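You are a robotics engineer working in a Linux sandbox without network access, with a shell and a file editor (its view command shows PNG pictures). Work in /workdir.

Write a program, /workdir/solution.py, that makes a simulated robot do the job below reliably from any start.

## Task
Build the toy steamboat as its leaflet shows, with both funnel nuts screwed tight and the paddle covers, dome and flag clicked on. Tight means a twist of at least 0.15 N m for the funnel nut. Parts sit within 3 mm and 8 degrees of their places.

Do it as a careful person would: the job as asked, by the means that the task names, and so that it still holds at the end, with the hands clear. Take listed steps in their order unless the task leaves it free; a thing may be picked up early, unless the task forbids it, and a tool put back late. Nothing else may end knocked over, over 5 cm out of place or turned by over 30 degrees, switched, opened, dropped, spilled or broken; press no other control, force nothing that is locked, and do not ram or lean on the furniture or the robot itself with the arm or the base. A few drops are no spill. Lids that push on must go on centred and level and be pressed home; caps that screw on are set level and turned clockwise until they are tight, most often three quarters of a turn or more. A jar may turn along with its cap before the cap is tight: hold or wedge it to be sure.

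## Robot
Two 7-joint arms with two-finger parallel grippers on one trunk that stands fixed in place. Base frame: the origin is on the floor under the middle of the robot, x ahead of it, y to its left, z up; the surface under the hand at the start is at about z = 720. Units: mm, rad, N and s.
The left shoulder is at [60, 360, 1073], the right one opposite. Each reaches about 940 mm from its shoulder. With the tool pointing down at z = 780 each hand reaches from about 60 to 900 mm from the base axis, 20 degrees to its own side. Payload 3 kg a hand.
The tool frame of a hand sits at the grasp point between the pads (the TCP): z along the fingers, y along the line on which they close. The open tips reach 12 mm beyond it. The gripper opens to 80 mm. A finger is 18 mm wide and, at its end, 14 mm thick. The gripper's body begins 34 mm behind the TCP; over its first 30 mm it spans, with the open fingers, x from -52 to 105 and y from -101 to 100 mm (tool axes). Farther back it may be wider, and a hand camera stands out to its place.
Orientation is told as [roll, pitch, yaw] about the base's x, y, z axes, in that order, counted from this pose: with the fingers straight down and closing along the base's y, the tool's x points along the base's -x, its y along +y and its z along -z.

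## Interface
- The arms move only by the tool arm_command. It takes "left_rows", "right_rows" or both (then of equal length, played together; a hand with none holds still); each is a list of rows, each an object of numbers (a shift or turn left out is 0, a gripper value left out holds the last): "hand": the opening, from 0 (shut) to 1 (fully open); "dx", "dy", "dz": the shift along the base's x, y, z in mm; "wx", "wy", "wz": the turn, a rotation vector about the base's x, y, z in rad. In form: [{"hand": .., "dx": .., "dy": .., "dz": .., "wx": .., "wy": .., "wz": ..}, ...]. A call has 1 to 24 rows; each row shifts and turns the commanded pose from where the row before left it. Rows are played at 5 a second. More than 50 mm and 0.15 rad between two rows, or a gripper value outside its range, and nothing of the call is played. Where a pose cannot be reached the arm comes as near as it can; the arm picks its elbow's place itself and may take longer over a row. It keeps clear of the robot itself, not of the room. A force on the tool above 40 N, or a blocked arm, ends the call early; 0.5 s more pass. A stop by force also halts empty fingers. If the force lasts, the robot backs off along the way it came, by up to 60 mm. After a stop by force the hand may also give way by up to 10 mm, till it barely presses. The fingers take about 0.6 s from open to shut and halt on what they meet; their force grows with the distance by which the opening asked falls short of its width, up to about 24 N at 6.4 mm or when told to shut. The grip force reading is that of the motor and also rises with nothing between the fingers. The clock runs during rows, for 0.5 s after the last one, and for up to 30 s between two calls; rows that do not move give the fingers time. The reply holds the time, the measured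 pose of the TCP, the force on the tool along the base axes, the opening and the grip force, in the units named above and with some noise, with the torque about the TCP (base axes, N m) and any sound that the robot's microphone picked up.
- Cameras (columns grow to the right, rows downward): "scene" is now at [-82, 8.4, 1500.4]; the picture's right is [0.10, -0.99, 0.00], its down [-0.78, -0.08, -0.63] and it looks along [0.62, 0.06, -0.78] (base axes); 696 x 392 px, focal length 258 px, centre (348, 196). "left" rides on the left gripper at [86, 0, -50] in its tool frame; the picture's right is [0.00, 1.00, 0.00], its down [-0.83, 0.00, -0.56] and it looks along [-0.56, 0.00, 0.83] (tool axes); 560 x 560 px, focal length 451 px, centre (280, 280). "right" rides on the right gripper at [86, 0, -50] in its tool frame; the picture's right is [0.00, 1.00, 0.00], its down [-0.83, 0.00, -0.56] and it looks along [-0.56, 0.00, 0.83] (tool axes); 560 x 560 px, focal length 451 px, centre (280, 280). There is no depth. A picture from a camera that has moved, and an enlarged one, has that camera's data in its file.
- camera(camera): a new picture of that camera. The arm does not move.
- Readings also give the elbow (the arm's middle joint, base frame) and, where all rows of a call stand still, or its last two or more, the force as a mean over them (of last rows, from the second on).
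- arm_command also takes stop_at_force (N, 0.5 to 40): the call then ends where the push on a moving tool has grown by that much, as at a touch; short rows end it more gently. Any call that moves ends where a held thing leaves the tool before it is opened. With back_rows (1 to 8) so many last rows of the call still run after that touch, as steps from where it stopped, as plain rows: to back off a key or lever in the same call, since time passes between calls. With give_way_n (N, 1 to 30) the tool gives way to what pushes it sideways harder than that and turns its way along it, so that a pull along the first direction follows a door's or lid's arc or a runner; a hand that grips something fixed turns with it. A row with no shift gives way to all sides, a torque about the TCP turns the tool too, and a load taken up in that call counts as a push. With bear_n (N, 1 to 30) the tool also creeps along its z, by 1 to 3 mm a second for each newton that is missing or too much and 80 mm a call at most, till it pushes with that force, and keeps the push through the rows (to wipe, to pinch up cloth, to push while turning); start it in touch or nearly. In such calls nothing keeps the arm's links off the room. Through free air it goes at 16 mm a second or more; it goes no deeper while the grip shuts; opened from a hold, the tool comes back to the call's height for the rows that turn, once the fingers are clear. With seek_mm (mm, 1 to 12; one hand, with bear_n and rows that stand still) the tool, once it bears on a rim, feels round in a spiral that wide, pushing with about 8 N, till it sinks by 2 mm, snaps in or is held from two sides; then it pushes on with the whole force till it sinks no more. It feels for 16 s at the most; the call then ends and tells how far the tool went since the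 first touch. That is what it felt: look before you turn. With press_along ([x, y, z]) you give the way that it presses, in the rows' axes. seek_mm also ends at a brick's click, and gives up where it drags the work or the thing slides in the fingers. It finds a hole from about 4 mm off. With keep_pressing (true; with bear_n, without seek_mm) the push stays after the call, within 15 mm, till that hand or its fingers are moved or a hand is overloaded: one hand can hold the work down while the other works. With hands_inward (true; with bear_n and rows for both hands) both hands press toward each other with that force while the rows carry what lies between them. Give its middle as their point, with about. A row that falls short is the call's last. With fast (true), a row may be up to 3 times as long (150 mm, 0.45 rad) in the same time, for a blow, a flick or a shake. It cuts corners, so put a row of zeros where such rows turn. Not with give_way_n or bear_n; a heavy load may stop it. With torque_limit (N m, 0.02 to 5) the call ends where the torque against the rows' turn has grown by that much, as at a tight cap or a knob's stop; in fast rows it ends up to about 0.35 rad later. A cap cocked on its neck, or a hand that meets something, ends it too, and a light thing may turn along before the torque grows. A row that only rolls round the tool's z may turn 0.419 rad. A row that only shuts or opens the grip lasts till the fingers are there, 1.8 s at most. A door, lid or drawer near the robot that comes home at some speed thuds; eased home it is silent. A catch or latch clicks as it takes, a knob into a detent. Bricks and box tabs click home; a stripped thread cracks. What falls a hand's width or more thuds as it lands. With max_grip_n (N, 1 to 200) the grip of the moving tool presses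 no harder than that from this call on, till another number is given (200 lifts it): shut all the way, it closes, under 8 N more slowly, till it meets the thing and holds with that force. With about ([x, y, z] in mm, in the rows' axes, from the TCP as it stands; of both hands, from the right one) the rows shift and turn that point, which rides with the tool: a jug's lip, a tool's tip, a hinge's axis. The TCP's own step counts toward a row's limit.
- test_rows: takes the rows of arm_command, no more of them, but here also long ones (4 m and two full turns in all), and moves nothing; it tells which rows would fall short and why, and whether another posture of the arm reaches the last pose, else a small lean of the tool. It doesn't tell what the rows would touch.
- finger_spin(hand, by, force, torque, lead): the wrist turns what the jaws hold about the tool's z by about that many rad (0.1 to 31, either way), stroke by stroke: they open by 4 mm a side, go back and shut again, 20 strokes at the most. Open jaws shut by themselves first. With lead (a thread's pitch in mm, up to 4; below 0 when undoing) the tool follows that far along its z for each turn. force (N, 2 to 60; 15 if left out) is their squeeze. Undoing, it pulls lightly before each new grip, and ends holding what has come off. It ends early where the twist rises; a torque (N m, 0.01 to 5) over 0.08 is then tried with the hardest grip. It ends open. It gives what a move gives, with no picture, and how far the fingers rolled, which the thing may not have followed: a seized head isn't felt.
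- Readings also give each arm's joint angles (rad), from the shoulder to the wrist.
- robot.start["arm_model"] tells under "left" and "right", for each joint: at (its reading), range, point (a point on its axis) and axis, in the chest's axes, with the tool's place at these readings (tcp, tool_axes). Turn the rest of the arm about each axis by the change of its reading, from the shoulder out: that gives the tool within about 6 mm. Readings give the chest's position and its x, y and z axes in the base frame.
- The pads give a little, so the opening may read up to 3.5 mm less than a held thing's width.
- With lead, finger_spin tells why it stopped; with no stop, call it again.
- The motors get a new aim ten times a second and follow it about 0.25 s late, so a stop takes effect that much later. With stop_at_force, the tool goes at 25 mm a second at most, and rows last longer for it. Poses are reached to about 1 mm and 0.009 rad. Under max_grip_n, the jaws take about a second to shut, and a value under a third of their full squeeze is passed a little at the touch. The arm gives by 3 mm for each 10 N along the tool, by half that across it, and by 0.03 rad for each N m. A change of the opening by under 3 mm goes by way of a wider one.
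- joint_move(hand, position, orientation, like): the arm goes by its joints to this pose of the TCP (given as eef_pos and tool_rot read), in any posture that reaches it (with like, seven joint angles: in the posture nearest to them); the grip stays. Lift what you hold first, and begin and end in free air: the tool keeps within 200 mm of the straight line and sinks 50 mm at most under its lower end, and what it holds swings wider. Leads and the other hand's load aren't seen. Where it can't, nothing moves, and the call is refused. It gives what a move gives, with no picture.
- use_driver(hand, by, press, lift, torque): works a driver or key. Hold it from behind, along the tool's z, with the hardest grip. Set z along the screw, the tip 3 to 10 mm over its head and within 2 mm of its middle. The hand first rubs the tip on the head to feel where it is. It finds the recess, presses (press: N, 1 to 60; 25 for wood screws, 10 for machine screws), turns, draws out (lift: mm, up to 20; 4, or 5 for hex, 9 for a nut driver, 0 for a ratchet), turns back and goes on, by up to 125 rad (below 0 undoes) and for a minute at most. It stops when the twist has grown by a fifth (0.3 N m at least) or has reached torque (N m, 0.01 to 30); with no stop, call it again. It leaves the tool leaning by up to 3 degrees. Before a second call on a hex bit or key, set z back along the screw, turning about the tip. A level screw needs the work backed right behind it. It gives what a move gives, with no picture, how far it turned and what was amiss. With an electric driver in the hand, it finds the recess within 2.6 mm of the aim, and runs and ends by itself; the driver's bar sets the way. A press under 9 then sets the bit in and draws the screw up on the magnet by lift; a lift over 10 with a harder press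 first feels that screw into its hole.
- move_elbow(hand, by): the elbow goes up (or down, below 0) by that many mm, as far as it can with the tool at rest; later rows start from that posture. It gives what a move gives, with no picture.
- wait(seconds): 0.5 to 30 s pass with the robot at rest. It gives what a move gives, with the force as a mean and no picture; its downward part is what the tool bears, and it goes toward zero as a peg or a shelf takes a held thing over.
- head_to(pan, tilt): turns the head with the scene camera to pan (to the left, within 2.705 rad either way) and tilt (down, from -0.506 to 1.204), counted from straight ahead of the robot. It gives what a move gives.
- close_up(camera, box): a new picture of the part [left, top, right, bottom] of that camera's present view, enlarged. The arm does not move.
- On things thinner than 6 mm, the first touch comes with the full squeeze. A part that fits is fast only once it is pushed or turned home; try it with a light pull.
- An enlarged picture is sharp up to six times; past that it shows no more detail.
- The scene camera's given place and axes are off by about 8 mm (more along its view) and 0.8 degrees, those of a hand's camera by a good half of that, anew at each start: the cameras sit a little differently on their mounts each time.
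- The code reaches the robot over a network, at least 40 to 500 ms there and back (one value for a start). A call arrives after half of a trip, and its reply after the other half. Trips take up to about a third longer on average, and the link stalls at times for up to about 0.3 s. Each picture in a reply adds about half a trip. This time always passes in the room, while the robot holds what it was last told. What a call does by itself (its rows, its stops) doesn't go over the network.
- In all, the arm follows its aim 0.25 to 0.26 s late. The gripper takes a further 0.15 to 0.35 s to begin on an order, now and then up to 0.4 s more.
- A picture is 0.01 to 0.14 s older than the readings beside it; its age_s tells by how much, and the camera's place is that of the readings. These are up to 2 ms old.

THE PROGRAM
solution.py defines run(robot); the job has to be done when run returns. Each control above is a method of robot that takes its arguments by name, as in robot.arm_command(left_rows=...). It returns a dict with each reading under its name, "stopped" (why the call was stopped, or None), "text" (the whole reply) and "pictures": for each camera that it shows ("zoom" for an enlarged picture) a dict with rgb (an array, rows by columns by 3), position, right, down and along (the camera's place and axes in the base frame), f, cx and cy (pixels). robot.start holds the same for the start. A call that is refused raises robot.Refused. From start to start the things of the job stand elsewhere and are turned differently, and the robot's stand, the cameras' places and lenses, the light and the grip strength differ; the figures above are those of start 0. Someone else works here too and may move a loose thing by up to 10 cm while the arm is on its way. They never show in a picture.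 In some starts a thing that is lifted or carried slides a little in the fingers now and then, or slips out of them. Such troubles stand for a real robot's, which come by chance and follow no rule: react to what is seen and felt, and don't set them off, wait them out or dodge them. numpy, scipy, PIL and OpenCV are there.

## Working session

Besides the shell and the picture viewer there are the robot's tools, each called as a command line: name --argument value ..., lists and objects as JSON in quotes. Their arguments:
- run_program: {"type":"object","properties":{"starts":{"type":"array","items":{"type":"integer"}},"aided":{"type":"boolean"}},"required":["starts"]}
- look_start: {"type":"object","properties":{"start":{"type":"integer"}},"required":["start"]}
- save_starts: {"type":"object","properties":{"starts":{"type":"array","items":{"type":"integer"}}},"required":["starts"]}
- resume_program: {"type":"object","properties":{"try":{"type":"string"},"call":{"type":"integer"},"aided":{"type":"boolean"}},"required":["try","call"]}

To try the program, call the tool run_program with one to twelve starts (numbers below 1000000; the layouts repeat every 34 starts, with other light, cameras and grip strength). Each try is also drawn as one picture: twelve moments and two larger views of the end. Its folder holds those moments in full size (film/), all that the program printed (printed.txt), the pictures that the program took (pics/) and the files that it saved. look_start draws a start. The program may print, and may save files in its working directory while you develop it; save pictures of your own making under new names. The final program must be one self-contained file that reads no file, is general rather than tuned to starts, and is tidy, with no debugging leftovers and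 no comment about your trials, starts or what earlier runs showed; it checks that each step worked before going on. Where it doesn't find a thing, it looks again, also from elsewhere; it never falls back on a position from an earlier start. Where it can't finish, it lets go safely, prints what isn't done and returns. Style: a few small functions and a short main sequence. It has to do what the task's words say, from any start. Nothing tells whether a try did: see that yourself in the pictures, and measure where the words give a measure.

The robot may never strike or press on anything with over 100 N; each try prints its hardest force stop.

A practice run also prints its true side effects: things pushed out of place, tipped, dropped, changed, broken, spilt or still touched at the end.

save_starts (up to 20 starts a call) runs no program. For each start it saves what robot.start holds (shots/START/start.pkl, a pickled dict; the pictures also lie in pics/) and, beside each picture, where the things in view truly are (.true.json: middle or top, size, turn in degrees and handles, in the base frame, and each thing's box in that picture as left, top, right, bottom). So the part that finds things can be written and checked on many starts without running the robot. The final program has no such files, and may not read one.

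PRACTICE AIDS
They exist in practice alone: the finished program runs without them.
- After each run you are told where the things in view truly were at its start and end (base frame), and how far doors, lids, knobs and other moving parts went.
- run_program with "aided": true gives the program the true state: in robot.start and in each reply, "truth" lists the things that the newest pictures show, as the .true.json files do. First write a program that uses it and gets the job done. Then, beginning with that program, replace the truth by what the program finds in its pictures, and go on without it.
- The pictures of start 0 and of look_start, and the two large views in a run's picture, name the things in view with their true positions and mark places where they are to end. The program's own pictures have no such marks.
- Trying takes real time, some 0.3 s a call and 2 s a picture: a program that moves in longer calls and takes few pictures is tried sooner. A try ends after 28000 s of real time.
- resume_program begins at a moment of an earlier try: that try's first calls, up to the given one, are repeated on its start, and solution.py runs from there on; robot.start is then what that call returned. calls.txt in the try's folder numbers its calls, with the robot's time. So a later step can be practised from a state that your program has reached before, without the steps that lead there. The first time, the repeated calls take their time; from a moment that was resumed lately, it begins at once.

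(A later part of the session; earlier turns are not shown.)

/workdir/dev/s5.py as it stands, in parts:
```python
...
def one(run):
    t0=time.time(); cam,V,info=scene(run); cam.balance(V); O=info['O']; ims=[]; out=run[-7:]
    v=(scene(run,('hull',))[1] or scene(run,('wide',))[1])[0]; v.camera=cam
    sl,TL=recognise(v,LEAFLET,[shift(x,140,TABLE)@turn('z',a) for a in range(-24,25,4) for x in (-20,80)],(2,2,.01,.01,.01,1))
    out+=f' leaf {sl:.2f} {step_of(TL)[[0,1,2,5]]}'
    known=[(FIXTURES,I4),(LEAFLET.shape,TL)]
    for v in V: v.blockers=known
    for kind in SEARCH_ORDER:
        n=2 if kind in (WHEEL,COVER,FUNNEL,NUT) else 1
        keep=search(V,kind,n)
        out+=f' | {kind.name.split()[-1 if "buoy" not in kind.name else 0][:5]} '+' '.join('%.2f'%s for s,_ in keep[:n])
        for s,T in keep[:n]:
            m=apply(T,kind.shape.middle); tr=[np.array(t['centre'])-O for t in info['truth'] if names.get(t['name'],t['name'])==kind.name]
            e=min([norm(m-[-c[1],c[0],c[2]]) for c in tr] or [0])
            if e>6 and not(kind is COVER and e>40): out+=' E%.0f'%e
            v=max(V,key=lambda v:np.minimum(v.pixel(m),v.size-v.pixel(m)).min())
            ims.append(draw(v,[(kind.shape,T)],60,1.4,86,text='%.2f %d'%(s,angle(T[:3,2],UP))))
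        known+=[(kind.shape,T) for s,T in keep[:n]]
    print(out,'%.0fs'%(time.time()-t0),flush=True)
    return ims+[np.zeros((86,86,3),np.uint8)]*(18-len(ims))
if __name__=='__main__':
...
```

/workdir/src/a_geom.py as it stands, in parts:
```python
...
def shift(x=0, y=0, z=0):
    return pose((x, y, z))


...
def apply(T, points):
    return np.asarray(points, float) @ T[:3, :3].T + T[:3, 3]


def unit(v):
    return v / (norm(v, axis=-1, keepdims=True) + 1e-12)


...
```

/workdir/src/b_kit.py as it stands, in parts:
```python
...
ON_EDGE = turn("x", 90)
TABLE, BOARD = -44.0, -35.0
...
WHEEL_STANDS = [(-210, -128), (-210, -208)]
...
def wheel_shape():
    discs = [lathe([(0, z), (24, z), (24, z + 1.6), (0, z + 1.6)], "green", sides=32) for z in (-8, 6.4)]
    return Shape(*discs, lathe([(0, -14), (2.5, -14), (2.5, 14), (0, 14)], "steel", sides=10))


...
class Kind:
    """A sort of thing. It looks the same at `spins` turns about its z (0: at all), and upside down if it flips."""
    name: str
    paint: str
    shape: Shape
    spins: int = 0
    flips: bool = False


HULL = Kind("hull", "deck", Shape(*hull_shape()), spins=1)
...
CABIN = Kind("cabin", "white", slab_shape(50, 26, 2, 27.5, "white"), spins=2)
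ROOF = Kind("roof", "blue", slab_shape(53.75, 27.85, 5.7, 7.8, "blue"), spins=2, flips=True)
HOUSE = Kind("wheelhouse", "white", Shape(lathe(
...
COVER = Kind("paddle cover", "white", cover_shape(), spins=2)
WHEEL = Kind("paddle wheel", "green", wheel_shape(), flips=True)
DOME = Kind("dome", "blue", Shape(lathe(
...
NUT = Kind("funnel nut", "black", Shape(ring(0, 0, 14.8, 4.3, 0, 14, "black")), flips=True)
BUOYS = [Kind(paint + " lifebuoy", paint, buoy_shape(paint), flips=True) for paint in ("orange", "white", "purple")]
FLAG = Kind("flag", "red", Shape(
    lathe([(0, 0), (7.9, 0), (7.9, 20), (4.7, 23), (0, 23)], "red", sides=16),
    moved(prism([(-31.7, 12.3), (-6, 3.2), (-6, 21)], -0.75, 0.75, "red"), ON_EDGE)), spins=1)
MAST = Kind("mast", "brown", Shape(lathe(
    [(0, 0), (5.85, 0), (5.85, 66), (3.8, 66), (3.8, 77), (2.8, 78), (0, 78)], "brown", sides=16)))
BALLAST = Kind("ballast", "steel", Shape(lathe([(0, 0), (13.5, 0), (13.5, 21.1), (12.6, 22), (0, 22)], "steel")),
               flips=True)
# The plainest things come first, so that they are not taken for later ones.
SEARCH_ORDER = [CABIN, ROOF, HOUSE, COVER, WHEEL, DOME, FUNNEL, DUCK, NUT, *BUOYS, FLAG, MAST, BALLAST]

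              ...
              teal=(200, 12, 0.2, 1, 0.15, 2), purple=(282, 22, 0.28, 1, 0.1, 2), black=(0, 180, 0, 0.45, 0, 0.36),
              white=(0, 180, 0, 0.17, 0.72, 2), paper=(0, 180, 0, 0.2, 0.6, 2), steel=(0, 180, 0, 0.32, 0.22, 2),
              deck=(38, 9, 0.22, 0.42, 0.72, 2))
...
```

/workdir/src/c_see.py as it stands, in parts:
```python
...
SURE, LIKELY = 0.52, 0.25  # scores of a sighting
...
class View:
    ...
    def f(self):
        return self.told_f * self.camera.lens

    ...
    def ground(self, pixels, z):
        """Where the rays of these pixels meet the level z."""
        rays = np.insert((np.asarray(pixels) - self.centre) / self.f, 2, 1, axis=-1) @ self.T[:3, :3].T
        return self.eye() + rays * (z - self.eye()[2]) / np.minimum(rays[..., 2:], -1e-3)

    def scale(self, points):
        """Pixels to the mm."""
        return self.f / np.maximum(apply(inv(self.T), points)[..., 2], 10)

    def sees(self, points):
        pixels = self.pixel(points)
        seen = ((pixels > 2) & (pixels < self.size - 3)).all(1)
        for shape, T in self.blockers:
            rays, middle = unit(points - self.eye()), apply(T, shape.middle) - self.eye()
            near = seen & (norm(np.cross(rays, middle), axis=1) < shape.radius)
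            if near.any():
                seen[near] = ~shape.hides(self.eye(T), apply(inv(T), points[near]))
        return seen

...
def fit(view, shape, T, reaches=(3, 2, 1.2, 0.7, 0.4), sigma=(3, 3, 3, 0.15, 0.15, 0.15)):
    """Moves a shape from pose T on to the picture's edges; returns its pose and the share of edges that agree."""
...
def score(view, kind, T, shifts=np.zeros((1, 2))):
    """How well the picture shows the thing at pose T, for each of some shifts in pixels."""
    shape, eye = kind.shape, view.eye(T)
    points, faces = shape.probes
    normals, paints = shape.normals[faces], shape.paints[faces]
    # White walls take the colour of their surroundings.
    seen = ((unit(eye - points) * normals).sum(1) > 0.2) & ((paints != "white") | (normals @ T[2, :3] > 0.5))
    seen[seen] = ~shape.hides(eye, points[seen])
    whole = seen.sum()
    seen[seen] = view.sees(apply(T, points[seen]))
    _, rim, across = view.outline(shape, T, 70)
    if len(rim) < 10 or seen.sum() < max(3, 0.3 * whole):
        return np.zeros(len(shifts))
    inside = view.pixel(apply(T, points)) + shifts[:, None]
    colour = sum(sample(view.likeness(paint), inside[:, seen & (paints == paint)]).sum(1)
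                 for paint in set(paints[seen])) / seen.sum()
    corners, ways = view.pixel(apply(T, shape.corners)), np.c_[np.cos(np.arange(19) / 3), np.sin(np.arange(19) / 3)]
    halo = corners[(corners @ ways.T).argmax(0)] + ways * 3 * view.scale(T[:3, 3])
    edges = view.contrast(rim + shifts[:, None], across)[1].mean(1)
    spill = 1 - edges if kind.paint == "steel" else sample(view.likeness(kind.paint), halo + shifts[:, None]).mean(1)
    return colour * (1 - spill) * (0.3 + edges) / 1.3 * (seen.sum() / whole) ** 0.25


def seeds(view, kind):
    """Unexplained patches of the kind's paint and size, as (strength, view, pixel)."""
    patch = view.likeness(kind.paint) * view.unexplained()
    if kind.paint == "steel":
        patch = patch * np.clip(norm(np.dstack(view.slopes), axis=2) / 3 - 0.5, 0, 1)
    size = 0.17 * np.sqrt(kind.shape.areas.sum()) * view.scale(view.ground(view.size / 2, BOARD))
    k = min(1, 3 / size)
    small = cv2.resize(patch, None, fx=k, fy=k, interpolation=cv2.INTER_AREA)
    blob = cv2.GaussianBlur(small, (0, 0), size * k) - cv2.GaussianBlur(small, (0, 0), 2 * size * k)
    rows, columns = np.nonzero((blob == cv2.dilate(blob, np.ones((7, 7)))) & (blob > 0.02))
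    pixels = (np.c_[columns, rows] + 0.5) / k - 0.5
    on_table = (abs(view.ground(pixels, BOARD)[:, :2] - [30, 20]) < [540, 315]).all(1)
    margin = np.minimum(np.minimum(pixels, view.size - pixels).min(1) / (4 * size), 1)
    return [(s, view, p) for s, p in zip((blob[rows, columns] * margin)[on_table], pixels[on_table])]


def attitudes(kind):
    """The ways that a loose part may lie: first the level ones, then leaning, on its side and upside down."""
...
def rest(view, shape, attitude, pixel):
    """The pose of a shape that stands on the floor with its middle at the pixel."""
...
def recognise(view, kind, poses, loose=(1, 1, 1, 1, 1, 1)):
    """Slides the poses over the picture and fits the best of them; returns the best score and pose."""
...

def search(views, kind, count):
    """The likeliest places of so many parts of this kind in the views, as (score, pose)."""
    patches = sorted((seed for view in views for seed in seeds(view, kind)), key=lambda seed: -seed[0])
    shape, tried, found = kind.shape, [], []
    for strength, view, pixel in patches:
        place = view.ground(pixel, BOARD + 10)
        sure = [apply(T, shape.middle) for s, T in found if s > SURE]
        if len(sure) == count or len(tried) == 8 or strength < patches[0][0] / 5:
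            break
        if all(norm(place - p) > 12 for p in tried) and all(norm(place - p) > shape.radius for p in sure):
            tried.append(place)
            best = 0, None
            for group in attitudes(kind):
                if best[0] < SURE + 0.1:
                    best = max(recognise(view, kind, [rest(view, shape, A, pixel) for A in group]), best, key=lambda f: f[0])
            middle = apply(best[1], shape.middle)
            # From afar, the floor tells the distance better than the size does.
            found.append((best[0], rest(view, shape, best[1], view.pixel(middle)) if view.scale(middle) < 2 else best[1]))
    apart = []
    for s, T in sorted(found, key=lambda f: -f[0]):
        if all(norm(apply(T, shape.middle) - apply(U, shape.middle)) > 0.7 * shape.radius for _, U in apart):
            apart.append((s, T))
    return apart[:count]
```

View /workdir/m.png

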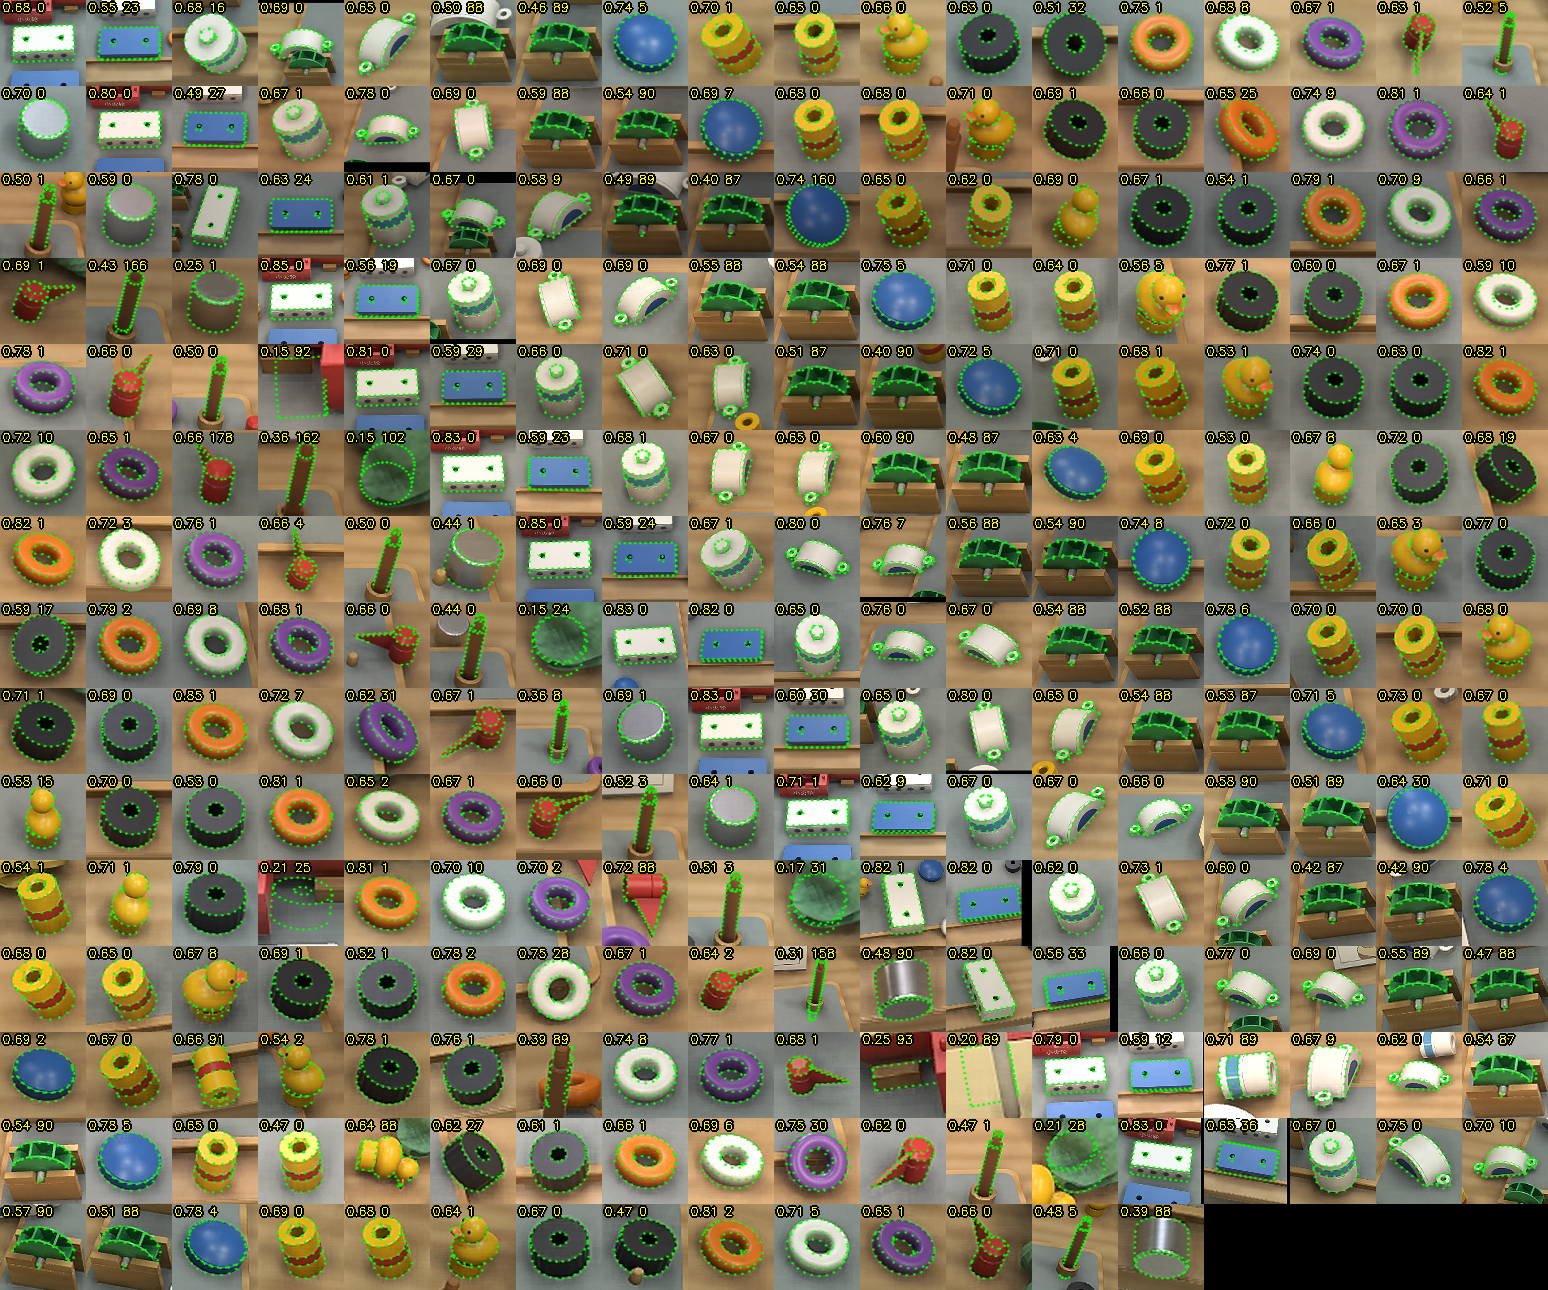

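```bash
cd /workdir && python - <<'E'
s=open('src/c_see.py').read()
s=s.replace('''    # White walls take the colour of their surroundings.
    seen = ((unit(eye - points) * normals).sum(1) > 0.2) & ((paints != "white") | (normals @ T[2, :3] > 0.5))''','''    # White and steel walls take the colour of their surroundings.
    telling = ~np.isin(paints, ("white", "steel")) | (normals @ T[2, :3] > 0.6)
    seen = telling & ((unit(eye - points) * normals).sum(1) > 0.2)''')
s=s.replace('''        patch = patch * np.clip(norm(np.dstack(view.slopes), axis=2) / 3 - 0.5, 0, 1)
''','''        odd = cv2.absdiff(view.rgb, cv2.medianBlur(view.rgb, 75)) * view.camera.tint
        patch = patch * np.clip(odd.max(2) / 20 - 0.6, 0, 1)
''')
a=s.index('def search(')
s=s[:a]+'''def identify(view, kind, pixel):
    """The score and the pose of the part that best explains the picture round a pixel."""
    shape, far = kind.shape, view.scale(view.ground(pixel, BOARD)) < 2
    level, others = ([rest(view, shape, A, pixel) for A in group] for group in attitudes(kind))
    best, T = recognise(view, kind, level, (1, 1, 1, 0.05, 0.05, 1) if far else (1,) * 6)
    if best < SURE + 0.15:
        other, U = recognise(view, kind, others)
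        if other * (0.85 if U[2, 2] < -0.5 else 0.93) > best:
            best, T = other, U
    # From afar, the floor tells the distance better than the size does.
    return best, rest(view, shape, T, view.pixel(apply(T, shape.middle))) if far else T


def search(views, kind, count):
    """The likeliest places of so many parts of this kind in the views, as (score, pose)."""
    shape, tried, found = kind.shape, [], []
    for home in kind.homes:
        view = max(views, key=lambda v: v.margin(apply(home, shape.middle)))
        T, _ = fit(view, shape, home, (3, 2, 1.2), (1, 1, 0.5, 0.03, 0.03, 0.03))
        found.append((score(view, kind, T)[0] * 1.3, T))
    patches = sorted((seed for view in views for seed in seeds(view, kind)), key=lambda seed: -seed[0])
    for strength, view, pixel in patches:
        place = view.ground(pixel, BOARD + 10)
        sure = [apply(T, shape.middle) for s, T in found if s > SURE]
        if len(sure) >= count or len(tried) == 8 or strength < patches[0][0] / 8:
            break
        if all(norm(place - p) > 12 for p in tried) and all(norm(place - p) > shape.radius for p in sure):
            tried.append(place)
            found.append(identify(view, kind, pixel))
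    apart = []
    for s, T in sorted(found, key=lambda f: -f[0]):
        if s > LIKELY and all(norm(apply(T, shape.middle) - apply(U, shape.middle)) > 0.7 * shape.radius for _, U in apart):
            apart.append((s, T))
    return apart[:count]


'''
s=s.replace('''    def sees(self''','''    def margin(self, point):
        pixel = self.pixel(point)
        return np.minimum(pixel, self.size - pixel).min()

    def sees(self''')
open('src/c_see.py','w').write(s)
s=open('src/b_kit.py').read()
s=s.replace("    flips: bool = False\n","    flips: bool = False\n    homes: tuple = ()\n")
s=s.replace('''7.8, "blue"), spins=2, flips=True)''','''7.8, "blue"), spins=2, flips=True,
            homes=[shift(36, -217, -27)])''')
s=s.replace('''wheel_shape(), flips=True)''','''wheel_shape(), flips=True,
             homes=[shift(x, y, -5) @ ON_EDGE for x, y in WHEEL_STANDS])''')
s=s.replace('''(0, 78)], "brown", sides=16)))''','''(0, 78)], "brown", sides=16)),
    homes=[shift(286, 52, BOARD)])''')
s=s.replace("DUCK, NUT, *BUOYS, FLAG, MAST, BALLAST]","DUCK, NUT, MAST, *BUOYS, FLAG, BALLAST]").replace("steel=(0, 180, 0, 0.32, 0.22, 2)","steel=(0, 180, 0, 0.2, 0.25, 2)")
open('src/b_kit.py','w').write(s)
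s=open('dev/s5.py').read()
s=s.replace("(18-len","(19-len").replace(",18)",",19)")
s=s.replace('''out+=f' | {kind.name.split()[-1 if "buoy" not in kind.name else 0][:5]} '+' '.join('%.2f'%s for s,_ in keep[:n])''','''
        if len(keep)<n or keep[-1][0]<.5: out+=f' | {kind.name} '+' '.join('%.2f'%s for s,_ in keep[:n])+(' MISSING' if len(keep)<n else '')''')
s=s.replace("out+=' E%.0f'%e","out+=' | %s E%.0f'%(kind.name,e)")
s=s.replace("    return ims+","    ims=[i for k,i in enumerate(ims) if k in (7,10,11,12,14,17,18)]; return ims+[np.zeros((86,86,3),np.uint8)]*(7-len(ims))\n    return ims+").replace(",19)",",14)")
open('dev/s5.py','w').write(s)
E
export OMP_NUM_THREADS=1; time python dev/s5.py
```

```text
start35 leaf 0.52 [ 47.25 153.03 -43.98   0.04] 13s
start34 leaf 0.44 [-13.58 136.65 -44.02  -0.02] 23s
start36 leaf 0.51 [ 35.87 125.94 -43.98   0.  ] | ballast 0.46 20s
start38 leaf 0.47 [105.07 142.97 -43.98   0.03] 15s
start37 leaf 0.43 [ 16.44 175.57 -44.01  -0.22] | duck 0.50 38s
start39 leaf 0.47 [109.33 158.88 -43.94   0.19] 17s
start42 leaf 0.55 [ -8.92 148.81 -44.02   0.07] 12s
start41 leaf 0.51 [-39.25 162.18 -44.01  -0.14] | ballast 0.45 23s
start43 leaf 0.39 [117.98 134.48 -43.99   0.06] 19s
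start45 leaf 0.47 [-67.92 147.84 -44.02  -0.02] | funnel nut 0.79 MISSING 17s
start14 leaf 0.31 [-22.9  144.94 -43.9    0.06] | duck E15 | orange lifebuoy 0.50 14s
start10 leaf 0.30 [ 82.59 144.74 -43.9   -0.07] | funnel nut 0.68 0.50 | ballast 0.49 19s
_start6 leaf 0.39 [-87.12 146.18 -43.93  -0.04] | funnel nut 0.67 0.47 | ballast 0.30 19s
start19 leaf 0.32 [104.54 176.34 -43.9    0.21] | funnel 0.65 0.45 | duck E8 21s
real	2m17.607s
user	4m16.081s
sys	0m2.149s
```

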